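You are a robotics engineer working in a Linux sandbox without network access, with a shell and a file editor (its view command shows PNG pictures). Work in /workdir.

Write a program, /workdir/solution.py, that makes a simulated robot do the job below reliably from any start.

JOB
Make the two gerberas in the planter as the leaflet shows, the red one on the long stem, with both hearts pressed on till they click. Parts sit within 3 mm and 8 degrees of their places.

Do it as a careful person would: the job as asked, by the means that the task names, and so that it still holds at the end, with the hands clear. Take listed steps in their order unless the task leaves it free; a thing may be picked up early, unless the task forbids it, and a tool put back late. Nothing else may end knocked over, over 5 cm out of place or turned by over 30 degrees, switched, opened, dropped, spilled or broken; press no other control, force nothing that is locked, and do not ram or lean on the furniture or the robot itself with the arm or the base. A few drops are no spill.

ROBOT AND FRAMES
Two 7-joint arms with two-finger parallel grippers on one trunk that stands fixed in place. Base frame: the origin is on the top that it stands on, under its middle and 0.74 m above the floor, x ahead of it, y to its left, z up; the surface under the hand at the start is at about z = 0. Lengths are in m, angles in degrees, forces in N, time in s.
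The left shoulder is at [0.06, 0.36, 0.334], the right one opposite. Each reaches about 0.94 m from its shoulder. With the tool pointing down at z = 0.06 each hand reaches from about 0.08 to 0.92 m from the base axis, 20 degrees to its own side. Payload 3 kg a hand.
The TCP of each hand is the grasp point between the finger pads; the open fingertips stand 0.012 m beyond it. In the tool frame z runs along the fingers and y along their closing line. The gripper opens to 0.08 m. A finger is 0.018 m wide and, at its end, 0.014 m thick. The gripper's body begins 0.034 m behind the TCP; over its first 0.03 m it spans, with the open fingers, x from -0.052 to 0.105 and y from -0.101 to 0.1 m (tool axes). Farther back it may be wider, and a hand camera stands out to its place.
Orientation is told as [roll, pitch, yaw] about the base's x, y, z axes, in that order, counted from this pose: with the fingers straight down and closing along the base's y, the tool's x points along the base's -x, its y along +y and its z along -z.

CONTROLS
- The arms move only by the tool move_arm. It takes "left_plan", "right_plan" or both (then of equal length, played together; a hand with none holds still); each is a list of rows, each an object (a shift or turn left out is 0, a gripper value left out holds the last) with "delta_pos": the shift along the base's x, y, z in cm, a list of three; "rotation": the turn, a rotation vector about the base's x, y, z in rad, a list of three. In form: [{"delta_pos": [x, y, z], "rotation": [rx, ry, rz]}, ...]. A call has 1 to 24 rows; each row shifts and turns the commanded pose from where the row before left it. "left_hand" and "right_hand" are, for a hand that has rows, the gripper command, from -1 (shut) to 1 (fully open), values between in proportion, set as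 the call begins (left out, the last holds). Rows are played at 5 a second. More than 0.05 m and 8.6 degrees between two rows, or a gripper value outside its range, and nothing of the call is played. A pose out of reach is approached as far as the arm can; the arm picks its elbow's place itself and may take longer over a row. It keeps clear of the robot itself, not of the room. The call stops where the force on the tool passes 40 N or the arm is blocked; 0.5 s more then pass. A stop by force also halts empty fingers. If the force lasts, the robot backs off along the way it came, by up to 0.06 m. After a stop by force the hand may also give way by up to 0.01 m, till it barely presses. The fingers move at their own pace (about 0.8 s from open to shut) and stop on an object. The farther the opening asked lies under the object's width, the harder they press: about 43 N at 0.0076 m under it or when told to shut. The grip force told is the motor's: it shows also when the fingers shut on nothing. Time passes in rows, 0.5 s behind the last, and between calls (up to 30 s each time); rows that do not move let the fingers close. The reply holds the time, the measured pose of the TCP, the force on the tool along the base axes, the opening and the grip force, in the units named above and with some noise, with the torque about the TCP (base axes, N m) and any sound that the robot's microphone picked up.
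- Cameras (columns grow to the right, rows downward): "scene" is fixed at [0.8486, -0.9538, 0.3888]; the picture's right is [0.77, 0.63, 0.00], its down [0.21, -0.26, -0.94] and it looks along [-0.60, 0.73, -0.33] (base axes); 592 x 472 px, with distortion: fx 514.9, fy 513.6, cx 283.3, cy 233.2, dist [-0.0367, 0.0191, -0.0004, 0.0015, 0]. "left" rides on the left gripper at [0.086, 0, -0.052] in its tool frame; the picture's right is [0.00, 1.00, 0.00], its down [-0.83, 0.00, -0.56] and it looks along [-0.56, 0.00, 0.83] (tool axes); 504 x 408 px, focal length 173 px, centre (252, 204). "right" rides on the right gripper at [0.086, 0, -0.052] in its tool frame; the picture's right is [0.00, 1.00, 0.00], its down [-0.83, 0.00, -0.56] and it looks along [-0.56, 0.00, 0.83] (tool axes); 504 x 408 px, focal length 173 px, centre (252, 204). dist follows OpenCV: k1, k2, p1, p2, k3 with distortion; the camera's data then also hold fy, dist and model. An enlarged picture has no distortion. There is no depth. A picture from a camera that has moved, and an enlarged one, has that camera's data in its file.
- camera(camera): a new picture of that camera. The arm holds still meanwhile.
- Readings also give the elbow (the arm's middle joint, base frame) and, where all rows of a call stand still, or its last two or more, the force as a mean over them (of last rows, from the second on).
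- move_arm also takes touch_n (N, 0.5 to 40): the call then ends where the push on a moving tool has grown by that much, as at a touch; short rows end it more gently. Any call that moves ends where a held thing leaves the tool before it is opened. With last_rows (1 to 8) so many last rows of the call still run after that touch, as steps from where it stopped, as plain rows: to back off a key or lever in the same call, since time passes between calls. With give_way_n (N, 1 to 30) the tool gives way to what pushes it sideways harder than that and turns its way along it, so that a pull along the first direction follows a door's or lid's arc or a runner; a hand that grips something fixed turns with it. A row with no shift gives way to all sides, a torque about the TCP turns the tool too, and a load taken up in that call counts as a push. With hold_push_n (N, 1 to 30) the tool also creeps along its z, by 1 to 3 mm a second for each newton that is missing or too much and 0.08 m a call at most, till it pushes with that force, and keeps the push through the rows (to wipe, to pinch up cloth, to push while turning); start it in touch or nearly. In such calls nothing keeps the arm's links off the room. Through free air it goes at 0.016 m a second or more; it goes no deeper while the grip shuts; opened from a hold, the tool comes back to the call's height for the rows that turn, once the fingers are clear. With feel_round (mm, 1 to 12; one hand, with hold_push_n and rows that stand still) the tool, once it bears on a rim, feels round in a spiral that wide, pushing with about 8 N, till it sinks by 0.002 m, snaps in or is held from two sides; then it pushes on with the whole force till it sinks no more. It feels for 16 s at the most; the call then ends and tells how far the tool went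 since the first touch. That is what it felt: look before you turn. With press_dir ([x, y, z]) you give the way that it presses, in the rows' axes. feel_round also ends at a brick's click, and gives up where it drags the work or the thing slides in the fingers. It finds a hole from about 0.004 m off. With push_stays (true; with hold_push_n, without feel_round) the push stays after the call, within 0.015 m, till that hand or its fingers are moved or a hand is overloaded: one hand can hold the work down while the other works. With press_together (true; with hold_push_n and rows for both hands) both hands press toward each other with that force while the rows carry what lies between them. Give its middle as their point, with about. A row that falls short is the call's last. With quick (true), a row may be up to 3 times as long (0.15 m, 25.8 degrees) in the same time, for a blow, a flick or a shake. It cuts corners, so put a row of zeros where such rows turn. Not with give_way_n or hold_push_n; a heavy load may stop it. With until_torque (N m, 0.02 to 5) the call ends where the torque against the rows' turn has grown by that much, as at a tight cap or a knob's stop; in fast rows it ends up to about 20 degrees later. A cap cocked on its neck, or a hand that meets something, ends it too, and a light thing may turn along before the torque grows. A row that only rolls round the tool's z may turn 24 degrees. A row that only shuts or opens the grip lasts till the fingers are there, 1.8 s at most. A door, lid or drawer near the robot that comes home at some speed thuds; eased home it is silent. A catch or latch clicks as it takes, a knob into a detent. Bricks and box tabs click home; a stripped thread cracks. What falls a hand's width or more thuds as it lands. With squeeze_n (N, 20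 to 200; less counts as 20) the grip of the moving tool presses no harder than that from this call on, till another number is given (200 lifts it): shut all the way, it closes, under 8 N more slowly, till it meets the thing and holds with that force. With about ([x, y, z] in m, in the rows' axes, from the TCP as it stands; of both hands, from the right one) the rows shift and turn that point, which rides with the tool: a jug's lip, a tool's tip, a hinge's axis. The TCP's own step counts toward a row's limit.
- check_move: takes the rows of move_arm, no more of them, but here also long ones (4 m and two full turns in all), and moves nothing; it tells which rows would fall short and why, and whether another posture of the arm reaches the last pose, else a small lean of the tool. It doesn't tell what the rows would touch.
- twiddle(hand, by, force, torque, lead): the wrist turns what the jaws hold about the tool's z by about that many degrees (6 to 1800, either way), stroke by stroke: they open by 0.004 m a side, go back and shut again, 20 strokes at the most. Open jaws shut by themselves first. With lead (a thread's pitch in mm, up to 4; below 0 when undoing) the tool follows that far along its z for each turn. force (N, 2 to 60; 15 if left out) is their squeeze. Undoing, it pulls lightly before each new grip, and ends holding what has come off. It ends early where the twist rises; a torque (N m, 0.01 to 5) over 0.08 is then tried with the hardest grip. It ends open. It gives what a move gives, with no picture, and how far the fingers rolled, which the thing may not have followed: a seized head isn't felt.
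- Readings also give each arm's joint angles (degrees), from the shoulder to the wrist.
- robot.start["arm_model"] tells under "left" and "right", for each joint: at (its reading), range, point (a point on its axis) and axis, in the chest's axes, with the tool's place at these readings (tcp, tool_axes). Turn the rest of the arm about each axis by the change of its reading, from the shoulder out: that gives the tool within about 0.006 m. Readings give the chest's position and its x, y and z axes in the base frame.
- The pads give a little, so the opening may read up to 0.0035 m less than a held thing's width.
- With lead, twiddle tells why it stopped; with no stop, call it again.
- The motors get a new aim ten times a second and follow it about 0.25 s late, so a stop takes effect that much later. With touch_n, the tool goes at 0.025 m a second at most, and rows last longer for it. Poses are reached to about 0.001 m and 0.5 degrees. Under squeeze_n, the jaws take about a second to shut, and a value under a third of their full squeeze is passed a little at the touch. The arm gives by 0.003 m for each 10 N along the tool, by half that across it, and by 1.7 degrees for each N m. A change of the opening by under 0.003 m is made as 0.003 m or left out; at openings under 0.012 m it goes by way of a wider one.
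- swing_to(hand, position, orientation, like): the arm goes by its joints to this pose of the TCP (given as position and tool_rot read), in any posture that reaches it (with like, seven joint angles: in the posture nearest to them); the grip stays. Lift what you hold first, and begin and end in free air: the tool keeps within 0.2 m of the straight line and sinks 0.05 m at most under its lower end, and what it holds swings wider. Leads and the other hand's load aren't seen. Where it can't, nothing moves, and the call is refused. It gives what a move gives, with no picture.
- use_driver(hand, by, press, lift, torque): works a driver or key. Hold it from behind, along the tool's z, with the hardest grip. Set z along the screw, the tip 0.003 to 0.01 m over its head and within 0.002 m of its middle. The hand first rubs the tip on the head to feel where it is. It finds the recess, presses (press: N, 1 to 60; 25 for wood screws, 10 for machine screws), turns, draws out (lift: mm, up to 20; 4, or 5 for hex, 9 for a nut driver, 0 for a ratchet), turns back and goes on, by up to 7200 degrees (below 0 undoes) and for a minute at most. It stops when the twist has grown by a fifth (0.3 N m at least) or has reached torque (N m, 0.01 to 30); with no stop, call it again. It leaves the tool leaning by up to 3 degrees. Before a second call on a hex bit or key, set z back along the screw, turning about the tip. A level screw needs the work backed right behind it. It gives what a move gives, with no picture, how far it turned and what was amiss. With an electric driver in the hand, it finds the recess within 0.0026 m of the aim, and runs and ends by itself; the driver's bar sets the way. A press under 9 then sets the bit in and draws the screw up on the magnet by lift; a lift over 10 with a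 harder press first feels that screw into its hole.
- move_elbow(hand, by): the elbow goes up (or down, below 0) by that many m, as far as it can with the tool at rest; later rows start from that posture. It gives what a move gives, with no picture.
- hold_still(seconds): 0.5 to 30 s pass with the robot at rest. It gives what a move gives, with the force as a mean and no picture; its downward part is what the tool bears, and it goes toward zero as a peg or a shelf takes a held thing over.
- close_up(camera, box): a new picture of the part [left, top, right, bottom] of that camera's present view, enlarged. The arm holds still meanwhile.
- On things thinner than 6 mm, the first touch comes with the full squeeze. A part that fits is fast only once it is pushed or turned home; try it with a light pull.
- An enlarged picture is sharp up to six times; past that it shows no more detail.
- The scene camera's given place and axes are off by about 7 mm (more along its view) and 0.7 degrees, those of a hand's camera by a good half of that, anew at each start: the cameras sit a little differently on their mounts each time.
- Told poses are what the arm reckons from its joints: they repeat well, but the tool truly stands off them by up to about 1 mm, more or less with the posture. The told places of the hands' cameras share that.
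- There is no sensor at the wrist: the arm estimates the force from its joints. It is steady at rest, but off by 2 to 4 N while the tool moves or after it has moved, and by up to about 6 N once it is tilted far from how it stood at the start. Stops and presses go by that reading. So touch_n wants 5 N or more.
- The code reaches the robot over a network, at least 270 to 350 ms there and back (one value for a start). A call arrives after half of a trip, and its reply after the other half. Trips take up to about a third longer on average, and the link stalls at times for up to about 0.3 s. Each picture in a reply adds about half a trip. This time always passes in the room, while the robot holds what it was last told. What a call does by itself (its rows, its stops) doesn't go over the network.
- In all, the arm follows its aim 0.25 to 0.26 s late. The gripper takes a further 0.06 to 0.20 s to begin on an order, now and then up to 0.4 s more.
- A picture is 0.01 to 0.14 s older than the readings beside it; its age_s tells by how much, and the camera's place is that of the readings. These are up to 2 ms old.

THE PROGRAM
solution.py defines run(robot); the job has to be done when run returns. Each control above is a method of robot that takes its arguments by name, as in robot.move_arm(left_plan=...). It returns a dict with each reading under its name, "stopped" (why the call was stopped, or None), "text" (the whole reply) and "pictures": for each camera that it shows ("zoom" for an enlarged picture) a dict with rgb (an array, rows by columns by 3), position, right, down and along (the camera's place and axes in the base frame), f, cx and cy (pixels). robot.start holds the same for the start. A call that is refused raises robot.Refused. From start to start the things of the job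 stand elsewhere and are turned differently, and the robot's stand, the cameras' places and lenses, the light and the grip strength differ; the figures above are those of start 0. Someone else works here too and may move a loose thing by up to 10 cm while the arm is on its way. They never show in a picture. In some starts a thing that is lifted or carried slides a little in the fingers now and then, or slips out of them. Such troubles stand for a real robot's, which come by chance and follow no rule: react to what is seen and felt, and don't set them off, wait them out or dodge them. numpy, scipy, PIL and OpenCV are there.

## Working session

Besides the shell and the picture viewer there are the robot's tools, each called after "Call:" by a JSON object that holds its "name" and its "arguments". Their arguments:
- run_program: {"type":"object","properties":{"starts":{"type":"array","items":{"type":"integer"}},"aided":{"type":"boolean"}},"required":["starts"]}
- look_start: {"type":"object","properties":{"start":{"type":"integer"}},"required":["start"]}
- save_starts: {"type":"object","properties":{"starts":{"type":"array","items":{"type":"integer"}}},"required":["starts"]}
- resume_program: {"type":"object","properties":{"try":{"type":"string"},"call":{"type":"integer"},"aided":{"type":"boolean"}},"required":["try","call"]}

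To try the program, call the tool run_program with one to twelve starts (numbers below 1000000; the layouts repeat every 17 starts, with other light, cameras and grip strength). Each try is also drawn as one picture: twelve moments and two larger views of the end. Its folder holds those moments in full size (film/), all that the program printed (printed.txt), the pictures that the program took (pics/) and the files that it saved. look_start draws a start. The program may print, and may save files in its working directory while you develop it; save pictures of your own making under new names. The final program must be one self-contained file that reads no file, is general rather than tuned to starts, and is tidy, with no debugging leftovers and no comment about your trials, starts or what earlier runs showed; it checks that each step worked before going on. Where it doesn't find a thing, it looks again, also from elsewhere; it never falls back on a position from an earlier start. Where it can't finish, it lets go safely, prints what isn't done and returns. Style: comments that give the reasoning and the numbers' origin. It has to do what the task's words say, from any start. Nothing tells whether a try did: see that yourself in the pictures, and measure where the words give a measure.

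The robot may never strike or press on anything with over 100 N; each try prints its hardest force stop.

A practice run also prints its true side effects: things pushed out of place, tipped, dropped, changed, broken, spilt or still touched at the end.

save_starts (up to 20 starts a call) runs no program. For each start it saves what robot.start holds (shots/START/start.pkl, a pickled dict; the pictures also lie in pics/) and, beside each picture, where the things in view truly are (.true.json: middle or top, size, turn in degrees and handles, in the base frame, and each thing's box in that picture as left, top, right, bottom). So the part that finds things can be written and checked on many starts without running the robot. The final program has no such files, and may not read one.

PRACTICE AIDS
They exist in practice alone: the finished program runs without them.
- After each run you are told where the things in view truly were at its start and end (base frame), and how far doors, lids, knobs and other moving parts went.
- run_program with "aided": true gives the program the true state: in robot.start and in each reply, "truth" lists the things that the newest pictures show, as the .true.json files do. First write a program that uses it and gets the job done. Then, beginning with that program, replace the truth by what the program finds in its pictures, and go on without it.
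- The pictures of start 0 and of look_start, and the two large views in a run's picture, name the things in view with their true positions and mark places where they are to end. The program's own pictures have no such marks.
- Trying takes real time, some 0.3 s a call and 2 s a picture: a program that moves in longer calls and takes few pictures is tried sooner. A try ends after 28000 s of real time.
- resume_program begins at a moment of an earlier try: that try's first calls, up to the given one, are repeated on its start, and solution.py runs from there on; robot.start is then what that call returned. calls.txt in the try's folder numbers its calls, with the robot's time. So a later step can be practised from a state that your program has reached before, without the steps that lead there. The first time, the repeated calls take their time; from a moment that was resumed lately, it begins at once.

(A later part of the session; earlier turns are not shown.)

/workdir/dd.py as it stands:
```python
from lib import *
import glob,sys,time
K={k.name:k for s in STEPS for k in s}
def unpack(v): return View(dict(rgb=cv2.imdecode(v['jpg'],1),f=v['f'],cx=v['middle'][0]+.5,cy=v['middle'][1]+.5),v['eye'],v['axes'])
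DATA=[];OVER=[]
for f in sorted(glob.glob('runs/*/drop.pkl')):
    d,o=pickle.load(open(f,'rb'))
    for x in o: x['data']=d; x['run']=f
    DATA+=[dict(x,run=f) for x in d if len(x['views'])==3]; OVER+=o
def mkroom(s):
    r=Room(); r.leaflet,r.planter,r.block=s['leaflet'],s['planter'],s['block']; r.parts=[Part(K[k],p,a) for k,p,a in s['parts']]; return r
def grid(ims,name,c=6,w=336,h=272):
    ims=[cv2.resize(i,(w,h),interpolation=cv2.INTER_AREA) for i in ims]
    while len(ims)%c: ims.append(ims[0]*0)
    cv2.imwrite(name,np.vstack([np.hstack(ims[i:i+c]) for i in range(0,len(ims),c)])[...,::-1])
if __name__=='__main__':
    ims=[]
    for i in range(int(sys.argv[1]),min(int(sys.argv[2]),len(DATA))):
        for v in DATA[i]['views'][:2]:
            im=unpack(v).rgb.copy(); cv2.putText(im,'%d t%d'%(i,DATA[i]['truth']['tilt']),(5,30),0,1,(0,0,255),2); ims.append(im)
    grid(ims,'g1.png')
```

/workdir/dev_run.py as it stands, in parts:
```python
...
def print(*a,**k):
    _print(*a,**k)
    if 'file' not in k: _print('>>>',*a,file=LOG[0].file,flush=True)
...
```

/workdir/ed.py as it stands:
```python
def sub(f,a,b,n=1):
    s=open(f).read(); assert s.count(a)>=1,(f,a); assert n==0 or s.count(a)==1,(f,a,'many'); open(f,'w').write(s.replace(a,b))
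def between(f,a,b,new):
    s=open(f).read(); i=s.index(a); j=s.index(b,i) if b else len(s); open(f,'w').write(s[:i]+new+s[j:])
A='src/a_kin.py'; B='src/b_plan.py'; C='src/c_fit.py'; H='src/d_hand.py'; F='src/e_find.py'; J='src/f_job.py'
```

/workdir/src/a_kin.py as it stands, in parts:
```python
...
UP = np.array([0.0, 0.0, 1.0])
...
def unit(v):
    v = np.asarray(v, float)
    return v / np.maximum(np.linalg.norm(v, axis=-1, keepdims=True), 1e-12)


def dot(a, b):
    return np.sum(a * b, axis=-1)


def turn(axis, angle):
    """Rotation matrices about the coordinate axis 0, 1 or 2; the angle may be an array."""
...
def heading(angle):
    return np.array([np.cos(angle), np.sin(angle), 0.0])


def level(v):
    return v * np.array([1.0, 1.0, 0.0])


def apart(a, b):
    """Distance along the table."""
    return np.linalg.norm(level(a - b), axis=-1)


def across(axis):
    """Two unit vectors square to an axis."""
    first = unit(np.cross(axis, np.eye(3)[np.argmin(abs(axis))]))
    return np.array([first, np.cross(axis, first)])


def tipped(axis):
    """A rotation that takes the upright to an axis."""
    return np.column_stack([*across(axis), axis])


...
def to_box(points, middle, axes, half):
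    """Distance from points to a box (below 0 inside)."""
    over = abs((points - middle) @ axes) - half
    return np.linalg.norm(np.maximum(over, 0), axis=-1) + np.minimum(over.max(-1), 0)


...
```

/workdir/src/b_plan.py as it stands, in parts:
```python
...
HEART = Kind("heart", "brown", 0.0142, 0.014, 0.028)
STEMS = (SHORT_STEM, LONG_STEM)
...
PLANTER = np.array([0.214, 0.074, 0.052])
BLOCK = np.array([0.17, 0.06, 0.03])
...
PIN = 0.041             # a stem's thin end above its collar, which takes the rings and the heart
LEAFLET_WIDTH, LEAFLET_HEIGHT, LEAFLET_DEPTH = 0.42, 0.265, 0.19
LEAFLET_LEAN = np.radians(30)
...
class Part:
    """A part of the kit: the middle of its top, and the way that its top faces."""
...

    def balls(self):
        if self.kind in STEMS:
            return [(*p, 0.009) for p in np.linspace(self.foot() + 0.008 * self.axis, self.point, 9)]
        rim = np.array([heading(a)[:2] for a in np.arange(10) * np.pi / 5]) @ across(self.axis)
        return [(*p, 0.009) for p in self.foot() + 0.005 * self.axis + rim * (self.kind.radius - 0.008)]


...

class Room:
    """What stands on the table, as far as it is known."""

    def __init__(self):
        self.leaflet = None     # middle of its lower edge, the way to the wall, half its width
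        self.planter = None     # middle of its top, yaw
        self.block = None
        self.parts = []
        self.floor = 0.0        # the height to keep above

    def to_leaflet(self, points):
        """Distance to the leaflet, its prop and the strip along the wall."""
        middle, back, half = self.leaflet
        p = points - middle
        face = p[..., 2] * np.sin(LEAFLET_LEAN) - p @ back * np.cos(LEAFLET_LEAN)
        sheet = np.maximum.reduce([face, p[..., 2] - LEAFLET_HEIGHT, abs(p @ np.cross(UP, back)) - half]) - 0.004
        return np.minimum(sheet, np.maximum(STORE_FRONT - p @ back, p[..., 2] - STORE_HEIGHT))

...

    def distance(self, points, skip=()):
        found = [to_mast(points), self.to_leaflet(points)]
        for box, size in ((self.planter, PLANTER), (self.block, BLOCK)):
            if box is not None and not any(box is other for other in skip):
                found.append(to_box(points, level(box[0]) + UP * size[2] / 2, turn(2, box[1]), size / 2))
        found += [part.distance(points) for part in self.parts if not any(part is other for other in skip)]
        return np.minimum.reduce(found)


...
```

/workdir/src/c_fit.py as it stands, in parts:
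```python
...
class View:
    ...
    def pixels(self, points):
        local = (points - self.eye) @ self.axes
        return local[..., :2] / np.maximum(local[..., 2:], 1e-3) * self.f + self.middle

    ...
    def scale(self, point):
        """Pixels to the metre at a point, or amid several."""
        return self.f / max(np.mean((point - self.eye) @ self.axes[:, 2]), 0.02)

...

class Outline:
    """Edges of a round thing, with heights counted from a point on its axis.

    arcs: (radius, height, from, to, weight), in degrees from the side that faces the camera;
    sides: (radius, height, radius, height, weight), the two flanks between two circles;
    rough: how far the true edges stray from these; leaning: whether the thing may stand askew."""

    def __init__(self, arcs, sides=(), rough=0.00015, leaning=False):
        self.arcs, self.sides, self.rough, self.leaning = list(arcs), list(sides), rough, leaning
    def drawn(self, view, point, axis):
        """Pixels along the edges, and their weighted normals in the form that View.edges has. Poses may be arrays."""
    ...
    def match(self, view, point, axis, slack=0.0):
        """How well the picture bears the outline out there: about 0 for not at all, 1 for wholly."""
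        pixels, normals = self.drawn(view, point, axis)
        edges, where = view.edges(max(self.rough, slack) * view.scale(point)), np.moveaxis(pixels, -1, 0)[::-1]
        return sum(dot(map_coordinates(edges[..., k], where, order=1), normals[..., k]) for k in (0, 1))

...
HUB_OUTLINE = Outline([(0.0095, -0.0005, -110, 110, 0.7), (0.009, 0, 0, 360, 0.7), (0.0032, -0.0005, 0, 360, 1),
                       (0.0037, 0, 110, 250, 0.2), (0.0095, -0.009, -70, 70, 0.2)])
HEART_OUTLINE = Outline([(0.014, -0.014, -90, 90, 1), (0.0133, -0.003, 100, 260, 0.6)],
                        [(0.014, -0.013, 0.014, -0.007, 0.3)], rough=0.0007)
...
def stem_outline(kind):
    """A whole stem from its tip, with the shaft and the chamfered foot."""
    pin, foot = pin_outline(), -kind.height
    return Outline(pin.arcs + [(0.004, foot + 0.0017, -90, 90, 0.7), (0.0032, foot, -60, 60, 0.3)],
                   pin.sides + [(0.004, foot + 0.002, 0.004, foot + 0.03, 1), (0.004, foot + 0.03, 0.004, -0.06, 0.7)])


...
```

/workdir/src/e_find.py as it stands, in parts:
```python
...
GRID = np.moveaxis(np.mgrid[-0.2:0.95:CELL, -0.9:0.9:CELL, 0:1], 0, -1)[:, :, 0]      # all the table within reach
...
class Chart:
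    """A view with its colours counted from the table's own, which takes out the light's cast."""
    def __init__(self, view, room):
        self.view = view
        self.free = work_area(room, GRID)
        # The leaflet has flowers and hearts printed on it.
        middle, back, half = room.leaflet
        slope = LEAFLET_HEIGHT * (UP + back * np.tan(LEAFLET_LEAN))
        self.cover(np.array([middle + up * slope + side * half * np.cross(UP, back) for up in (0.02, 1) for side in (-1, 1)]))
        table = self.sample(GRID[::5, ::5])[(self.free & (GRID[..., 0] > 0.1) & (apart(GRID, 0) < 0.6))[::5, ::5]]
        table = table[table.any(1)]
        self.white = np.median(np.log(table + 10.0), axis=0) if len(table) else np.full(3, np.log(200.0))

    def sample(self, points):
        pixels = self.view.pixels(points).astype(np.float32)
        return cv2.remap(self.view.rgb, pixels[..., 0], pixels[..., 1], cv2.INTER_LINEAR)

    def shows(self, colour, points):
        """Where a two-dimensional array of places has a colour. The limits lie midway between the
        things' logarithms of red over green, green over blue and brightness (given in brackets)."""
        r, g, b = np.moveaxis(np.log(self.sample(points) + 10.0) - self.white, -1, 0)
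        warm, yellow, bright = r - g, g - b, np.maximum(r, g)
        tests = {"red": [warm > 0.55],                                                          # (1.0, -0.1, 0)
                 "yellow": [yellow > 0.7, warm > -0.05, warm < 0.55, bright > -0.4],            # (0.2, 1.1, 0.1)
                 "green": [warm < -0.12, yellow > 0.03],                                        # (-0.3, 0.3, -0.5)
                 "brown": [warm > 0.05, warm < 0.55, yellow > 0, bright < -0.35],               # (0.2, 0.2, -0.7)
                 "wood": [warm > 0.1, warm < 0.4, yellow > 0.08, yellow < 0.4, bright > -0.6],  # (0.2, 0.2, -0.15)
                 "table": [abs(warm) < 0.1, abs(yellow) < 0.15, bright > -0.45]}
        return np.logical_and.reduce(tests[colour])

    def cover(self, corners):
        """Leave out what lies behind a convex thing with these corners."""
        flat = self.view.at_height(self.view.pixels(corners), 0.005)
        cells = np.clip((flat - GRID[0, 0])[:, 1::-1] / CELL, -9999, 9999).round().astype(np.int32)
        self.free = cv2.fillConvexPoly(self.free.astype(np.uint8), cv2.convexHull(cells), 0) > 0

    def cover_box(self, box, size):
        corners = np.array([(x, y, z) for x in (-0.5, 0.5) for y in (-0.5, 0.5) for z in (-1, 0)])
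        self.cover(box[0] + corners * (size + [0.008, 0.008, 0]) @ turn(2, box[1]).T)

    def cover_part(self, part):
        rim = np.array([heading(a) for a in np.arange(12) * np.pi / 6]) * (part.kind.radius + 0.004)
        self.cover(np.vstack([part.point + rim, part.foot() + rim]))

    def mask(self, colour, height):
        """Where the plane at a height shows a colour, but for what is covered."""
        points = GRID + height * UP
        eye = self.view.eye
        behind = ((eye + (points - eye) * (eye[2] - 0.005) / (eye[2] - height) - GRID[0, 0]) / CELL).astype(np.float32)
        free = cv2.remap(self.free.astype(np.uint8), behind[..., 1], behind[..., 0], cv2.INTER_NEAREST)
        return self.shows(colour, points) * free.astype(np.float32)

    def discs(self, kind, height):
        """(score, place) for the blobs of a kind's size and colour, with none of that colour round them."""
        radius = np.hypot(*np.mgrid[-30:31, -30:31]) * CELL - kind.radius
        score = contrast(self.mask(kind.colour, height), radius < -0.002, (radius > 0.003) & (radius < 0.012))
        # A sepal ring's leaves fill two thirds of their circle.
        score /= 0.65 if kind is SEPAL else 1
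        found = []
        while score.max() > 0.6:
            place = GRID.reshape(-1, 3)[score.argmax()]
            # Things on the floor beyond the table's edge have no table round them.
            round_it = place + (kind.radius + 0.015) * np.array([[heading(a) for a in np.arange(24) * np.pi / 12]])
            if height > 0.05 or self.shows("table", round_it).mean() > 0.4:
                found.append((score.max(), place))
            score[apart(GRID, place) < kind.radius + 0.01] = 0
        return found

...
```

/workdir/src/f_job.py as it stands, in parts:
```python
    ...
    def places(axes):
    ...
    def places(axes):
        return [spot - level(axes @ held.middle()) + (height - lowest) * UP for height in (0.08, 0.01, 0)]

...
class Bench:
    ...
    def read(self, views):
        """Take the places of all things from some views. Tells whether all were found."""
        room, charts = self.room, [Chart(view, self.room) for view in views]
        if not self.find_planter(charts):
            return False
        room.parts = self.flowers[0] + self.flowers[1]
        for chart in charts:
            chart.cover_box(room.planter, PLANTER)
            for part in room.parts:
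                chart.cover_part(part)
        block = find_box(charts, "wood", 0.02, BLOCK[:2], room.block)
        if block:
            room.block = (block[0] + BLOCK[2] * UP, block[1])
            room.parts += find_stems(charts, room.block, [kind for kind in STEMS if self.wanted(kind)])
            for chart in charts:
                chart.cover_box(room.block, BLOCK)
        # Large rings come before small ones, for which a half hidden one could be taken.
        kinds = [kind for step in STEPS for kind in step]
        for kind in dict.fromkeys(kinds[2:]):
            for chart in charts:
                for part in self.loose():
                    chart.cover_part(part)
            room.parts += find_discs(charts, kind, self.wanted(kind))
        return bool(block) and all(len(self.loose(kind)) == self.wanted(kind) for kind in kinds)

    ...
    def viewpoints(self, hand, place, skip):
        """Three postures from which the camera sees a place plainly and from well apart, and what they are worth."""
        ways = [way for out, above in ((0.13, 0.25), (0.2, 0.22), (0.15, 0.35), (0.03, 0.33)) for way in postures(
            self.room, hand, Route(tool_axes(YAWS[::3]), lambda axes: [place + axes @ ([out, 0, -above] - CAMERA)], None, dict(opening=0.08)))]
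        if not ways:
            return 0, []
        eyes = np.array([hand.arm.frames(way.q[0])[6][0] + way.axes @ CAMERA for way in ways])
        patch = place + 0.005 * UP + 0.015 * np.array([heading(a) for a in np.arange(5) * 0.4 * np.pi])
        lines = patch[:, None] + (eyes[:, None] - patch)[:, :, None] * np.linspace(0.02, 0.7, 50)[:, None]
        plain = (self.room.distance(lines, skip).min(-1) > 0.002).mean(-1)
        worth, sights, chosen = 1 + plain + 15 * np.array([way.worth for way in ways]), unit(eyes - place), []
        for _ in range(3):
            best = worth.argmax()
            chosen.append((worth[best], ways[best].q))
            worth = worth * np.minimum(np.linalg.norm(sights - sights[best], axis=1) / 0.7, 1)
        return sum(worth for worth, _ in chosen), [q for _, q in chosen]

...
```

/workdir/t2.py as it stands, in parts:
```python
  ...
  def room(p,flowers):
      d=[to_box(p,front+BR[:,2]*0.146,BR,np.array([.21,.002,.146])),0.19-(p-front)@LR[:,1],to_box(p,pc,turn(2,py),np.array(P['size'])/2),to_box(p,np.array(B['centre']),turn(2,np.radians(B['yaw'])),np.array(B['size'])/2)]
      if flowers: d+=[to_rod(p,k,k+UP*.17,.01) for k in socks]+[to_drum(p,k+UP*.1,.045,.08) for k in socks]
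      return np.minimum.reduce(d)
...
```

```bash
cd /workdir; cat lib.py; python3 dd.py 12 24; python3 -c "
from dd import *
for i,d in enumerate(DATA): print(i,d['kind'],d['mode'],d['truth']['centre'],d['truth']['tilt'],d['truth']['foot_top_z'],d['run'][5:16])
print(len(OVER),[ (o['run'],list(o.keys())) for o in OVER[:1]])
print(DATA[0]['truth'])
"
```

```text
import glob,pickle
exec(''.join(open(f).read() for f in sorted(glob.glob('/workdir/src/*.py'))))
0 small yellow ring part [0.332, -0.224, 0.006] 180 [0.0, 0.011] 024_start3/
1 heart part [0.31, -0.097, 0.007] 0 [0.0, 0.015] 024_start3/
2 small red ring planter [0.211, -0.161, 0.056] 2 [0.049, 0.063] 024_start3/
3 sepal ring block [0.446, 0.027, 0.009] 155 [-0.011, 0.029] 024_start3/
4 large red ring block [0.335, -0.115, 0.013] 13 [-0.002, 0.028] 024_start3/
5 short stem planter [0.209, -0.117, 0.057] 86 [0.042, 0.071] 024_start3/
6 heart part [0.399, -0.322, 0.009] 8 [-0.001, 0.019] 024_start9/
7 large red ring part [0.365, -0.137, 0.04] 165 [0.019, 0.062] 024_start9/
8 small yellow ring table [0.502, -0.336, 0.006] 3 [-0.002, 0.014] 024_start9/
9 heart planter [0.37, -0.232, 0.007] 0 [0.0, 0.015] 024_start9/
10 sepal ring block [0.417, -0.056, 0.006] 180 [0.0, 0.011] 024_start9/
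11 large yellow ring table [0.49, -0.106, 0.009] 7 [-0.003, 0.022] 024_start9/
12 heart block [0.361, -0.305, 0.007] 180 [0.0, 0.015] 024_start9/
13 short stem table [0.446, -0.054, 0.007] 88 [-0.006, 0.021] 024_start9/
14 long stem block [0.404, -0.188, 0.032] 69 [-0.006, 0.07] 024_start9/
15 small red ring turn [0.512, -0.272, 0.006] 0 [0.0, 0.011] 027_start39
16 sepal ring turn [0.38, -0.327, 0.006] 0 [0.0, 0.011] 027_start39
17 large yellow ring turn [0.502, -0.154, 0.006] 176 [-0.003, 0.016] 027_start39
18 small red ring turn [0.308, -0.13, 0.006] 0 [0.0, 0.011] 027_start40
19 sepal ring turn [0.029, -0.101, 0.006] 180 [0.0, 0.011] 027_start40
20 sepal ring turn [0.133, -0.133, 0.006] 0 [0.0, 0.011] 027_start40
21 large yellow ring turn [0.371, 0.013, 0.043] 90 [-0.013, 0.1] 027_start40
22 heart turn [0.436, -0.108, 0.007] 180 [0.0, 0.015] 027_start40
23 large yellow ring turn [0.411, -0.052, 0.006] 180 [0.0, 0.011] 029_start40
4 [('runs/024_start3/drop.pkl', ['views', 'state', 'n', 'data', 'run'])]
{'name': 'small yellow petal ring', 'centre': [0.332, -0.224, 0.006], 'size': [0.065, 0.061, 0.011], 'yaw': 143.0, 'tilt': 180, 'foot_top_z': [0.0, 0.011]}
```

View /workdir/g1.png

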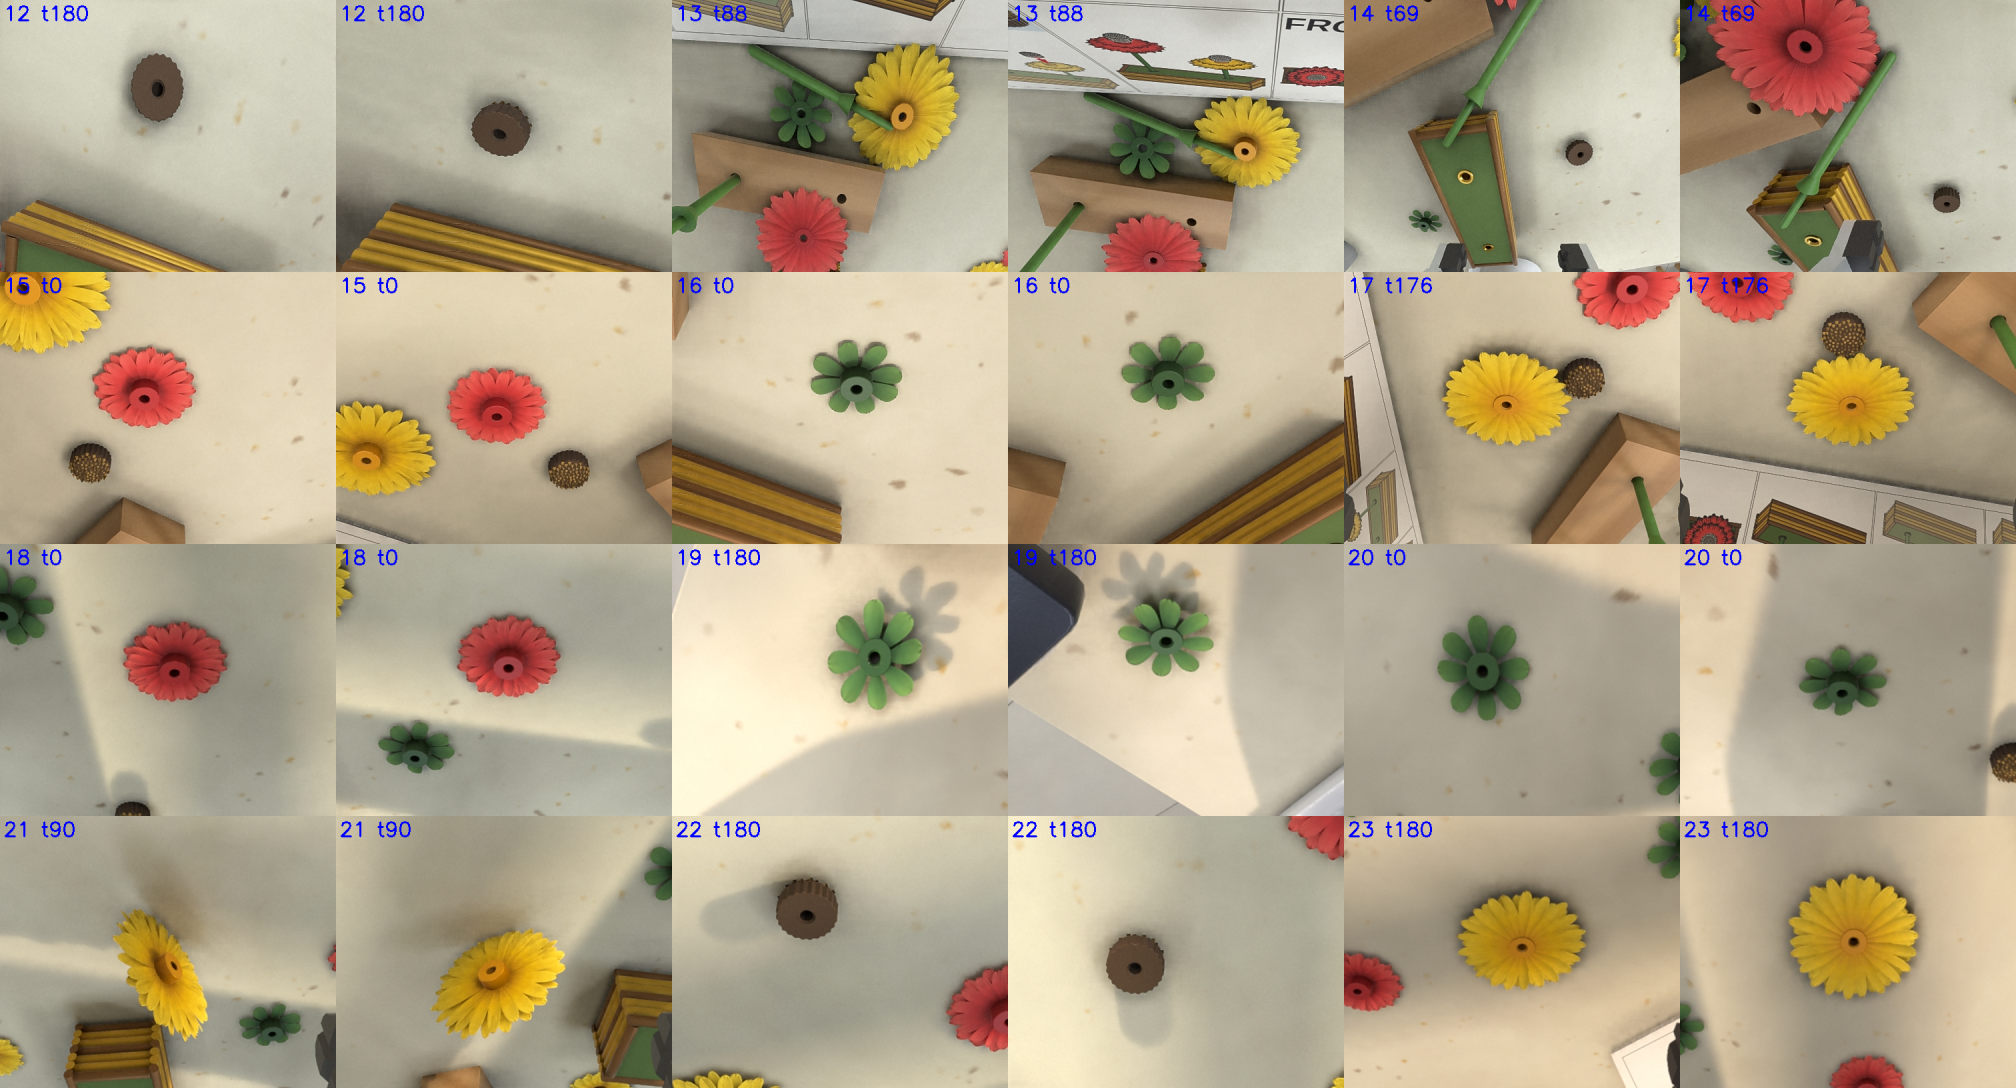

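```bash
cd /workdir; cat > w1.py <<'E'
from dd import *
ims=[]
for i in (0,10,19,23,22,12,15,16,1):
    d=DATA[i]; c=np.array(d['truth']['centre']); c[2]=.011
    for v in d['views'][:2]:
        v=unpack(v); g=np.mgrid[-.02:.02:.000125,-.02:.02:.000125,0:1].transpose(1,2,3,0)[:,:,0]+c
        if 'heart' in d['kind']: g[...,2]=.0145
        p=v.pixels(g).astype(np.float32); im=cv2.remap(v.rgb,p[...,0],p[...,1],cv2.INTER_CUBIC); cv2.putText(im,'%d %.1f'%(i,v.scale(c)/1000),(5,20),0,.6,(0,0,255),2); ims.append(im)
grid(ims,'g1.png',6,320,320)
E
python3 w1.py
```

```text
(no output)
```

View /workdir/g1.png

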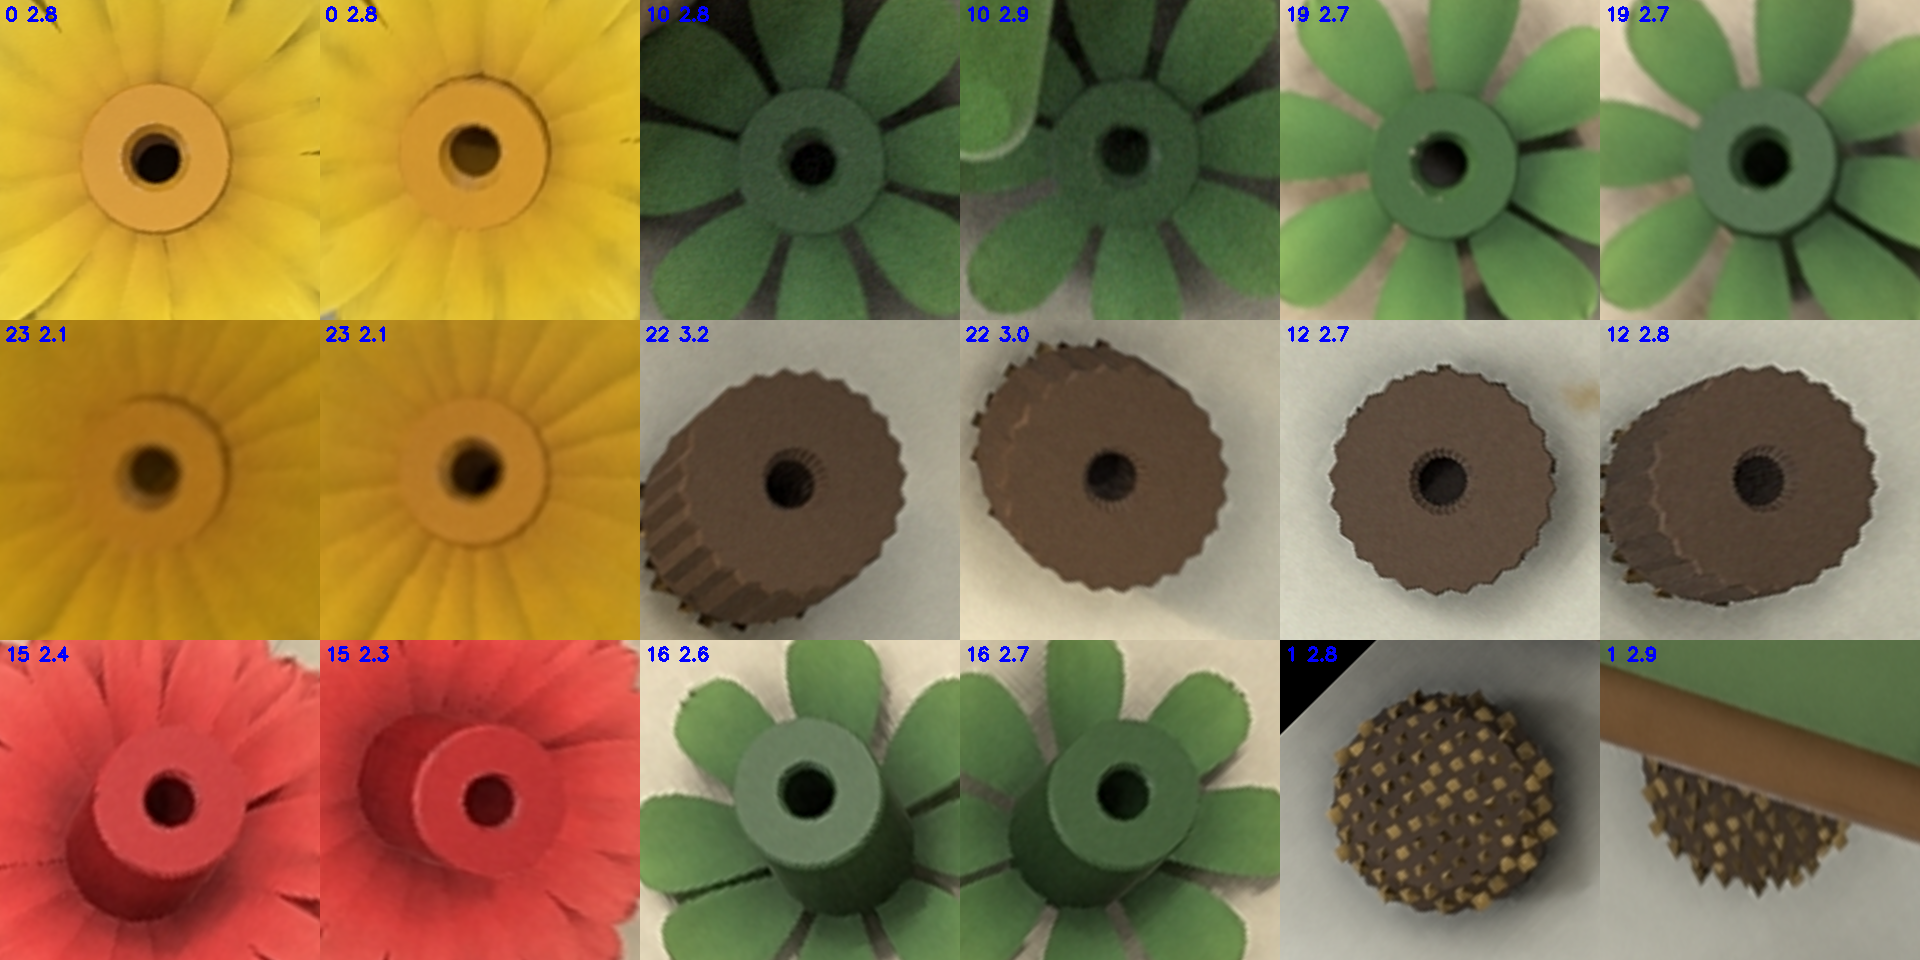

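```bash
cd /workdir; cat > /tmp/e1.py <<'E'
from ed import *
# corners as a shared notion
sub(B,'''    def balls(self):
        if self.kind in STEMS:''','''    def corners(self):
        rim = circle(12) @ tipped(self.axis).T * (self.kind.radius + 0.004)
        return np.vstack([self.point + rim, self.foot() + rim])

    def balls(self):
        if self.kind in STEMS:''')
sub(B,'''        rim = np.array([heading(a)[:2] for a in np.arange(10) * np.pi / 5]) @ across(self.axis)
''','''        rim = circle(10) @ tipped(self.axis).T
''')
sub(A,'''def level(v):''','''def circle(count):
    return np.array([heading(2 * np.pi * k / count) for k in range(count)])


def level(v):''')
sub(B,'''class Room:''','''def box_corners(box, size):
    corners = np.array([(x, y, z) for x in (-0.5, 0.5) for y in (-0.5, 0.5) for z in (-1, 0)])
    return box[0] + corners * size @ turn(2, box[1]).T


class Room:''')
sub(B,'''    def to_leaflet(self, points):''','''    def leaflet_corners(self):
        middle, back, half = self.leaflet
        slope = LEAFLET_HEIGHT * (UP + back * np.tan(LEAFLET_LEAN))
        return np.array([middle + up * slope + side * half * np.cross(UP, back) for up in (0.02, 1) for side in (-1, 1)])

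    def to_leaflet(self, points):''')
between(F,'''        middle, back, half = room.leaflet
        slope''','''    def sample(self''','''        self.cover(room.leaflet_corners())
        table = GRID[::3, ::3][(self.free & (GRID[..., 0] > 0) & (apart(GRID, 0) < 0.7))[::3, ::3]]
        table = self.sample(table[None])[0]
        table = table[table.any(1)]
        self.white = np.median(np.log(table + 10.0), axis=0) if len(table) else np.full(3, np.log(200.0))

''')
sub(F,'''    def shows(self, colour, points):
        """Where a two-dimensional array of places has a colour. The limits lie midway between the
        things' logarithms of red over green, green over blue and brightness (given in brackets)."""
        r, g, b = np.moveaxis(np.log(self.sample(points) + 10.0) - self.white, -1, 0)''','''    def shows(self, colour, points=None):
        """Where a two-dimensional array of places, or else the picture, has a colour. The limits lie midway
        between the things' logarithms of red over green, green over blue and brightness (given in brackets)."""
        rgb = self.view.rgb if points is None else self.sample(points)
        r, g, b = np.moveaxis(np.log(rgb + np.float32(10)) - self.white, -1, 0)''')
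between(F,'''    def cover_box(self''','''    def mask(self''','''    def strange(self, colour, room):
        """A picture that is 1 where a colour shows, but only 0.5 where something known may account for it."""
        planter = box_corners(room.planter, PLANTER + 0.004)
        known = [room.leaflet_corners(), planter[1::2] if colour == "green" else planter[:0] if colour == "red" else planter]
        known += [part.corners() for part in room.parts if colour in (part.kind.colour, "brown")]
        if colour == "brown" and room.block:
            known.append(box_corners(room.block, BLOCK + 0.004))
        weight = np.ones(self.view.rgb.shape[:2], np.float32)
        for corners in filter(len, known):
            cv2.fillConvexPoly(weight, cv2.convexHull(np.clip(self.view.pixels(corners), -9999, 9999).astype(np.int32)), 0.5)
        return weight * self.shows(colour)

''')
sub(F,'''round_it = place + (kind.radius + 0.015) * np.array([[heading(a) for a in np.arange(24) * np.pi / 12]])''','''round_it = place + (kind.radius + 0.015) * circle(24)[None]''')
sub(J,'chart.cover_box(room.planter, PLANTER)','chart.cover(box_corners(room.planter, PLANTER + [0.008, 0.008, 0]))')
sub(J,'chart.cover_box(room.block, BLOCK)','chart.cover(box_corners(room.block, BLOCK + [0.008, 0.008, 0]))')
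sub(J,'chart.cover_part(part)','chart.cover(part.corners())',0)
sub(J,'0.015 * np.array([heading(a) for a in np.arange(5) * 0.4 * np.pi])','0.015 * circle(5)')
E
python3 /tmp/e1.py 2>&1 || PYTHONPATH=. python3 /tmp/e1.py
cat > src/e_find_z.py <<'E'


# ---------------------------------------------------------------- parts that lie anyhow

# A part as it looks from one of its ends (way: 1 from the top, -1 from the foot), with heights counted from that end.
# edges: what shows there; inner and outer: just within and without its silhouette; skin: points of its patterned surface.
Figure = namedtuple("Figure", "way edges inner outer skin")


def dish(inner, outer, height, sag=0.0):
    """Points spread over a ring, which sinks by the sag towards its rim."""
    k = np.arange(160)
    radius = np.sqrt(inner ** 2 + (outer ** 2 - inner ** 2) * k / 160)
    return np.c_[radius * np.cos(2.4 * k), radius * np.sin(2.4 * k), height - sag * (radius / outer) ** 2]


def figures(kind):
    if kind in STEMS:
        def rod(more):
            flanks = [(0.003, 0, 0.003, -PIN, 1), (0.0085, -PIN, 0.004, -0.056, 1), (0.004, -0.06, 0.004, -kind.height, 2)]
            return Outline([(0.001, end, 0, 360, 0.4) for end in (1.5 * more, -kind.height - 1.5 * more)],
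                           [(r0 + more, h0, r1 + more, h1, weight) for r0, h0, r1, h1, weight in flanks])

        edges = Outline([], stem_outline(kind).sides + [(0.0085, -PIN - 0.002, 0.004, -0.056, 0.5)])
        return [Figure(1, edges, rod(-0.002), rod(0.002), None)]
    if kind is HEART:
        def drum(more, upper, lower):
            radius = 0.014 + more
            return Outline([(radius, upper, 90, 270, 1), (radius, lower, -90, 90, 1)], [(radius, upper, radius, lower, 0.4)])

        foot = Outline([(0.0138, 0, 90, 270, 0.6), (0.014, -0.01, -90, 90, 0.4), (0.003, -0.001, 0, 360, 1)], rough=0.0005)
        return [Figure(1, HEART_OUTLINE, drum(-0.003, -0.004, -0.012), drum(0.003, -0.002, -0.014), dish(0, 0.012, 0, 0.003)),
                Figure(-1, foot, drum(-0.003, -0.002, -0.01), drum(0.003, 0, -0.012), dish(0, 0.007, 0))]
    foot = Outline([(0.0094, 0, 0, 360, 1), (0.0032, -0.0012, 0, 360, 1), (0.0044, 0, 0, 360, 0.3)])
    return [Figure(way, edges, Outline([(radius, height, 0, 360, 1) for radius in (kind.radius - 0.007, kind.radius / 2)]),
                   Outline([(kind.radius + 0.002, height, 0, 360, 1)]), dish(0.012, kind.radius - 0.003, height))
            for way, edges, height in ((1, HUB_OUTLINE, -0.0085), (-1, foot, -0.002))]


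class Search:
    """The search for one part in close views from several sides."""

    def __init__(self, views, kind, room):
        self.views, self.kind, self.room = views, kind, room
        self.colours = [Chart(view, room).strange(kind.colour, room) for view in views]
        self.greys = [np.log(view.rgb.mean(2, dtype=np.float32) + 20) for view in views]

    def terms(self, figure, middle, axis, slack):
        """For poses of the end that shows: how the colour, the edges and the views' agreement on its pattern bear them out."""
        end = middle + axis * self.kind.height / 2
        colour, edges, patterns = 0, 0, []
        for view, image, grey in zip(self.views, self.colours, self.greys):
            def blurred(image, blur):
                return cv2.GaussianBlur(image, (0, 0), blur * view.scale(middle))

            image = blurred(image, max(slack, 0.0007))
            for outline, sign in ((figure.inner, 1), (figure.outer, -1)):
                pixels, normals = outline.drawn(view, end, axis)
                colour += sign * dot(looked_up(image, pixels), np.linalg.norm(normals, axis=-1))
            edges += figure.edges.match(view, end, axis, slack / 2)
            if figure.skin is not None:
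                first = unit(np.cross(axis, [0.6, 0.8, 0]))
                skin = end[:, None] + figure.skin @ np.stack([first, np.cross(axis, first), axis], -2)
                pattern = looked_up(blurred(grey, max(slack / 2, 0.0005)) - blurred(grey, max(2 * slack, 0.002)), view.pixels(skin))
                patterns.append(unit(np.tanh(10 * pattern)))
        agreement = np.mean([dot(a, b) for a, b in zip(patterns, patterns[1:] + patterns[:1])] or [0 * colour], axis=0)
        return np.array([colour / len(self.views), edges / len(self.views), agreement])

    def score(self, figure, middle, axis, slack):
        half = self.kind.height / 2 * axis[:, 2] + (self.kind not in STEMS) * self.kind.radius * np.linalg.norm(axis[:, :2], axis=1)
        # It can't reach into the table, nor be in the place of another part.
        taken = np.any([np.linalg.norm(middle - part.middle(), axis=1) < 0.007 for part in self.room.parts], axis=0)
        return [1, 1, 0.5] @ self.terms(figure, middle, axis, slack) - 40 * np.maximum(abs(half) - middle[:, 2] - 0.003, 0) - taken

    def best(self, figure, place, reach):
        """Evolve poses from a scatter round a place, looking ever more sharply. Half of them begin level."""
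        rng, kind = np.random.default_rng(0), self.kind
        middle = level(place + rng.uniform(-reach, reach, (4000, 3)))
        lean = np.pi / 2 - rng.normal(0, 0.4, 4000) if kind in STEMS else rng.uniform(0, 1.6, 4000) * (np.arange(4000) % 2)
        axis = (turn(2, rng.uniform(0, 2 * np.pi, 4000)) @ turn(1, lean))[..., 2]
        middle[:, 2] = self.room.ground(middle) + kind.height / 2 * abs(axis[:, 2]) + kind.radius * np.sin(lean) * 0.9
        for slack in np.geomspace(0.004, 0.00015, 16):
            kept = np.argsort(-self.score(figure, middle, axis, slack))[:40]
            step = rng.normal(0, slack, (2, 12, 40, 3)) * np.linspace(0, 1.5, 12)[:, None, None]
            middle, axis = (middle[kept] + step[0]).reshape(-1, 3), unit(axis[kept] + step[1] / max(kind.radius, kind.height / 2)).reshape(-1, 3)
        return self.score(figure, middle[:1], axis[:1], slack)[0], middle[0], axis[0]
E
cat >> /tmp/e2.py <<'E'
from ed import *
sub(C,'''class Outline:''','''def looked_up(image, pixels):
    return map_coordinates(image, np.moveaxis(pixels, -1, 0)[::-1], order=1)


class Outline:''')
sub(C,'''        edges, where = view.edges(max(self.rough, slack) * view.scale(point)), np.moveaxis(pixels, -1, 0)[::-1]
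        return sum(dot(map_coordinates(edges[..., k], where, order=1), normals[..., k]) for k in (0, 1))''','''        edges = view.edges(max(self.rough, slack) * view.scale(point))
        return sum(dot(looked_up(edges[..., k], pixels), normals[..., k]) for k in (0, 1))''')
sub(B,'''    def distance(self, points, skip=()):
        found''','''    def ground(self, places):
        """The height of the table, the planter or the block at these places."""
        return np.maximum.reduce([size[2] * (to_box(level(places), level(box[0]), turn(2, box[1]), size / 2) < 0)
                                  for box, size in ((self.planter, PLANTER), (self.block, BLOCK)) if box])

    def distance(self, points, skip=()):
        found''')
E
PYTHONPATH=. python3 /tmp/e2.py; rm /tmp/e2.py
cat > w2.py <<'E'
from dd import *
sel=[int(a) for a in sys.argv[1:]] or range(len(DATA)); ims=[]
for i in sel:
    d=DATA[i]; kind=K[d['kind']]; room=mkroom(d['state']); V=[unpack(v) for v in d['views']]; c=np.array(d['truth']['centre'])
    aim=d.get('aim',c+[.01,-.012,0]); t=time.time(); S=Search(V,kind,room); R=[]
    for f in figures(kind):
        s,m,a=S.best(f,aim,.04); R.append((s,m,a,f))
    R.sort(key=lambda r:-r[0]); out=''
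    for s,m,a,f in R: out+=' | %.2f t%3.0f d%s %s'%(s,np.degrees(np.arccos(a[2]*f.way)),np.round((m-c)*1000).astype(int).tolist(),S.terms(f,m[None],a[None],.00015)[:,0].round(2))
    print(i,d['kind'][:9],'t%d'%d['truth']['tilt'],out,'%.1fs'%(time.time()-t))
    s,m,a,f=R[0]
    for v in V:
        im=v.rgb.copy()
        for o,col in((f.edges,(0,0,255)),(f.inner,(255,255,255)),(f.outer,(255,0,255))):
            for p in o.drawn(v,m+a*kind.height/2,a)[0]: cv2.circle(im,tuple(p.round().astype(int).tolist()),1,col,-1)
        cv2.putText(im,str(i),(5,30),0,1,(0,0,255),2); ims.append(im)
grid(ims,'g1.png')
E
python3 w2.py
```

```text
0 small yel t180  | 1.88 t180 d[0, -1, 0] [0.99 0.67 0.45] | 1.57 t  6 d[0, -1, -1] [0.92 0.62 0.08] 4.5s
1 heart t0  | 1.33 t  7 d[0, -1, 1] [0.6  0.59 0.27] | 1.00 t170 d[0, -3, 0] [0.58 0.24 0.38] 4.4s
2 small red t2  | 1.71 t  3 d[0, -1, 0] [0.88 0.66 0.34] | 1.40 t178 d[2, -1, -6] [0.84 0.37 0.39] 5.3s
3 sepal rin t155  | 1.62 t156 d[0, 0, 0] [0.83 0.62 0.63] | 1.20 t  3 d[-2, -1, 1] [0.75 0.35 0.2 ] 4.8s
4 large red t13  | 1.81 t 14 d[-1, -1, 1] [0.84 0.78 0.38] | 1.54 t168 d[-1, -1, 1] [0.74 0.68 0.24] 4.9s
5 short ste t86  | 0.73 t 74 d[10, -2, 8] [0.28 0.45 0.  ] 2.4s
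6 heart t8  | 1.45 t 12 d[0, 1, -1] [0.65 0.67 0.28] | 1.05 t165 d[-1, 1, -1] [0.64 0.25 0.32] 4.2s
7 large red t165  | 1.14 t165 d[0, 0, 0] [0.49 0.45 0.4 ] | 0.98 t 11 d[0, 1, 0] [0.55 0.38 0.09] 5.2s
8 small yel t3  | 1.97 t  3 d[0, 1, -2] [1.   0.66 0.62] | 1.62 t176 d[0, 0, -1] [0.97 0.6  0.08] 4.9s
9 heart t0  | 1.59 t  8 d[0, 1, -1] [0.68 0.78 0.26] | 1.00 t174 d[-2, 1, -2] [0.64 0.27 0.17] 3.9s
10 sepal rin t180  | 1.45 t177 d[0, 1, -2] [0.69 0.54 0.44] | 1.09 t  5 d[0, 1, -1] [0.6  0.44 0.1 ] 4.7s
11 large yel t7  | 1.39 t  8 d[0, 1, 0] [0.32 0.74 0.68] | 1.19 t176 d[0, 0, -1] [0.3  0.7  0.39] 4.9s
12 heart t180  | 2.34 t179 d[0, 0, 0] [1.   0.93 0.84] | 2.08 t 13 d[1, 1, 2] [1.   0.83 0.51] 4.1s
13 short ste t88  | 1.66 t 88 d[1, -1, 0] [0.82 0.84 0.  ] 2.3s
14 long stem t69  | 1.41 t 70 d[-1, 0, -1] [0.68 0.73 0.  ] 2.6s
15 small red t0  | 2.12 t  2 d[0, 1, 0] [0.99 0.86 0.53] | 1.56 t175 d[0, 2, 0] [ 0.83  0.75 -0.03] 4.7s
16 sepal rin t0  | 1.78 t  2 d[-1, 1, 0] [0.81 0.75 0.45] | 1.34 t176 d[0, 1, 0] [ 0.68  0.68 -0.02] 4.7s
17 large yel t176  | 1.88 t178 d[-1, 1, 0] [0.97 0.58 0.66] | 1.59 t  3 d[-2, 1, 6] [0.97 0.24 0.76] 4.5s
18 small red t0  | 2.16 t  1 d[1, -1, 0] [0.99 0.83 0.67] | 1.58 t178 d[1, -1, 0] [0.82 0.75 0.02] 4.7s
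19 sepal rin t180  | 1.71 t178 d[0, 0, 0] [0.77 0.63 0.61] | 1.33 t 10 d[0, 0, 1] [0.71 0.48 0.28] 4.7s
20 sepal rin t0  | 1.81 t  1 d[0, 0, -1] [0.81 0.76 0.46] | 1.35 t177 d[0, 0, 0] [0.65 0.67 0.04] 4.6s
21 large yel t90  | 1.49 t 88 d[0, -1, 1] [0.71 0.7  0.15] | 1.08 t 96 d[0, -2, 0] [0.44 0.54 0.21] 4.5s
22 heart t180  | 2.40 t179 d[0, 0, 0] [1.   0.95 0.89] | 2.06 t  0 d[0, 0, 3] [1.   0.97 0.17] 4.4s
23 large yel t180  | 2.10 t179 d[-1, -1, 0] [0.96 0.78 0.71] | 1.61 t  5 d[-1, -1, 1] [0.83 0.66 0.25] 4.4s
```

```bash
cd /workdir; cat > w3.py <<'E'
from dd import *
for i in range(int(sys.argv[1]),len(DATA),2):
    d=DATA[i]; kind=K[d['kind']]; room=mkroom(d['state']); V=[unpack(v) for v in d['views']]; c=np.array(d['truth']['centre'])
    aim=d.get('aim',c+[.01,-.012,0]); S=Search(V,kind,room)
    s,m,a,f=max(((*S.best(f,aim,.04),f) for f in figures(kind)),key=lambda r:r[0]); a=a*f.way
    room.parts.append(Part(kind,m+a*kind.height/2,a)); out=''
    for k in (SEPAL,HEART,SMALL_YELLOW,LARGE_RED):
        S=Search(V,k,room); s,m,a,f=max(((*S.best(f,aim,.04),f) for f in figures(k)),key=lambda r:r[0])
        out+=' | %s %.2f %s'%(k.name[:7],s,S.terms(f,m[None],a[None],.00015)[:,0].round(1))
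    print(i,out,flush=True)
E
(python3 w3.py 0 > o1.txt & python3 w3.py 1 > o2.txt; wait); cat o1.txt o2.txt
```

```text
0  | sepal r 0.54 [0.  0.2 0.6] | heart 0.61 [0.  0.2 0.7] | small y 1.05 [0.5 0.3 0.6] | large r 0.53 [0.  0.2 0.7]
2  | sepal r 0.69 [0.1 0.4 0.3] | heart 0.68 [0.  0.4 0.6] | small y 0.55 [0.  0.4 0.3] | large r 0.67 [0.3 0.3 0.1]
4  | sepal r 0.52 [0.  0.4 0.3] | heart 0.77 [0.  0.4 0.7] | small y 0.55 [0.  0.3 0.5] | large r 0.88 [0.4 0.4 0.2]
6  | sepal r 0.63 [0.3 0.1 0.4] | heart 0.82 [0.3 0.5 0.2] | small y 0.47 [0.  0.2 0.5] | large r 0.36 [0.  0.  0.6]
8  | sepal r 0.47 [0.  0.2 0.5] | heart 0.64 [0.  0.2 0.8] | small y 0.83 [0.4 0.3 0.2] | large r 0.68 [0.2 0.2 0.5]
10  | sepal r 0.61 [0.2 0.1 0.7] | heart 0.91 [0.  0.5 0.9] | small y 0.50 [0.  0.2 0.7] | large r 0.46 [0.  0.1 0.6]
12  | sepal r 0.42 [0.  0.2 0.4] | heart 1.26 [0.4 0.7 0.3] | small y 0.48 [0.  0.  0.9] | large r 0.47 [0.  0.1 0.8]
14  | sepal r 0.82 [0.2 0.3 0.7] | heart 0.74 [-0.   0.4  0.7] | small y 0.73 [-0.   0.5  0.4] | large r 0.94 [0.5 0.5 0. ]
16  | sepal r 0.77 [0.3 0.4 0.4] | heart 0.55 [0.  0.3 0.6] | small y 0.59 [0.  0.3 0.5] | large r 0.51 [0.  0.3 0.3]
18  | sepal r 0.46 [0.  0.1 0.7] | heart 0.62 [0.  0.2 0.8] | small y 0.49 [0.  0.2 0.5] | large r 0.77 [0.3 0.2 0.6]
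20  | sepal r 0.72 [0.3 0.3 0.1] | heart 0.61 [0.  0.2 0.7] | small y 0.41 [0.  0.1 0.6] | large r 0.52 [0.  0.2 0.7]
22  | sepal r 0.53 [0.  0.1 0.8] | heart 1.13 [0.4 0.6 0.3] | small y 0.53 [0.  0.1 0.9] | large r 0.52 [0.  0.1 0.9]
1  | sepal r 0.51 [0.  0.1 0.8] | heart 0.77 [0.2 0.5 0.2] | small y 0.44 [0.  0.2 0.5] | large r 0.39 [0.  0.2 0.4]
3  | sepal r 0.78 [0.4 0.1 0.7] | heart 1.00 [0.2 0.4 0.8] | small y 0.73 [0.  0.6 0.3] | large r 0.70 [-0.   0.5  0.3]
5  | sepal r 1.00 [-0.   0.8  0.3] | heart 0.75 [-0.   0.4  0.7] | small y 1.08 [0.  0.8 0.5] | large r 1.56 [0.5 0.8 0.5]
7  | sepal r 0.53 [0.  0.5 0.1] | heart 0.59 [-0.   0.4  0.5] | small y 0.63 [0.  0.6 0.1] | large r 0.48 [0.2 0.2 0.1]
9  | sepal r 0.46 [0.  0.  0.9] | heart 0.76 [0.2 0.5 0.1] | small y 0.44 [0.  0.  0.8] | large r 0.47 [0.  0.  0.8]
11  | sepal r 0.54 [-0.   0.1  0.9] | heart 0.75 [0.  0.3 0.9] | small y 0.67 [0.2 0.3 0.5] | large r 0.53 [0.  0.2 0.7]
13  | sepal r 1.47 [0.6 0.5 0.8] | heart 1.27 [0.2 0.6 0.9] | small y 1.03 [0.2 0.7 0.3] | large r 1.25 [0.  0.9 0.6]
15  | sepal r 0.45 [0.  0.  0.9] | heart 0.60 [-0.   0.3  0.6] | small y 0.47 [0.  0.  0.9] | large r 0.75 [0.3 0.3 0.6]
17  | sepal r 0.56 [0.  0.2 0.7] | heart 0.70 [0.3 0.4 0.2] | small y 0.62 [0.2 0.  0.8] | large r 0.58 [0.  0.2 0.7]
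19  | sepal r 0.71 [0.1 0.2 0.9] | heart 0.75 [0.  0.3 0.9] | small y 0.59 [0.  0.2 0.7] | large r 0.56 [0.  0.2 0.7]
21  | sepal r 0.43 [0.  0.3 0.3] | heart 0.63 [0.  0.3 0.6] | small y 0.71 [0.1 0.5 0.1] | large r 0.49 [0.  0.4 0.2]
23  | sepal r 0.53 [0.  0.1 0.8] | heart 0.71 [-0.   0.3  0.9] | small y 0.65 [0.1 0.2 0.7] | large r 0.57 [-0.   0.2  0.7]
```

```bash
cd /workdir; cat > w4.py <<'E'
from dd import *
ims=[]
for i in map(int,sys.argv[1:]):
    d=DATA[i]; kind=K[d['kind']]; room=mkroom(d['state']); V=[unpack(v) for v in d['views']]; S=Search(V,kind,room)
    for v,c in zip(V,S.colours): ims+=[v.rgb,np.uint8(np.dstack([c]*3)*255)]
grid(ims,'g1.png',6,280,226)
E
python3 w4.py 5 7 11 6 9
```

```text
(no output)
```

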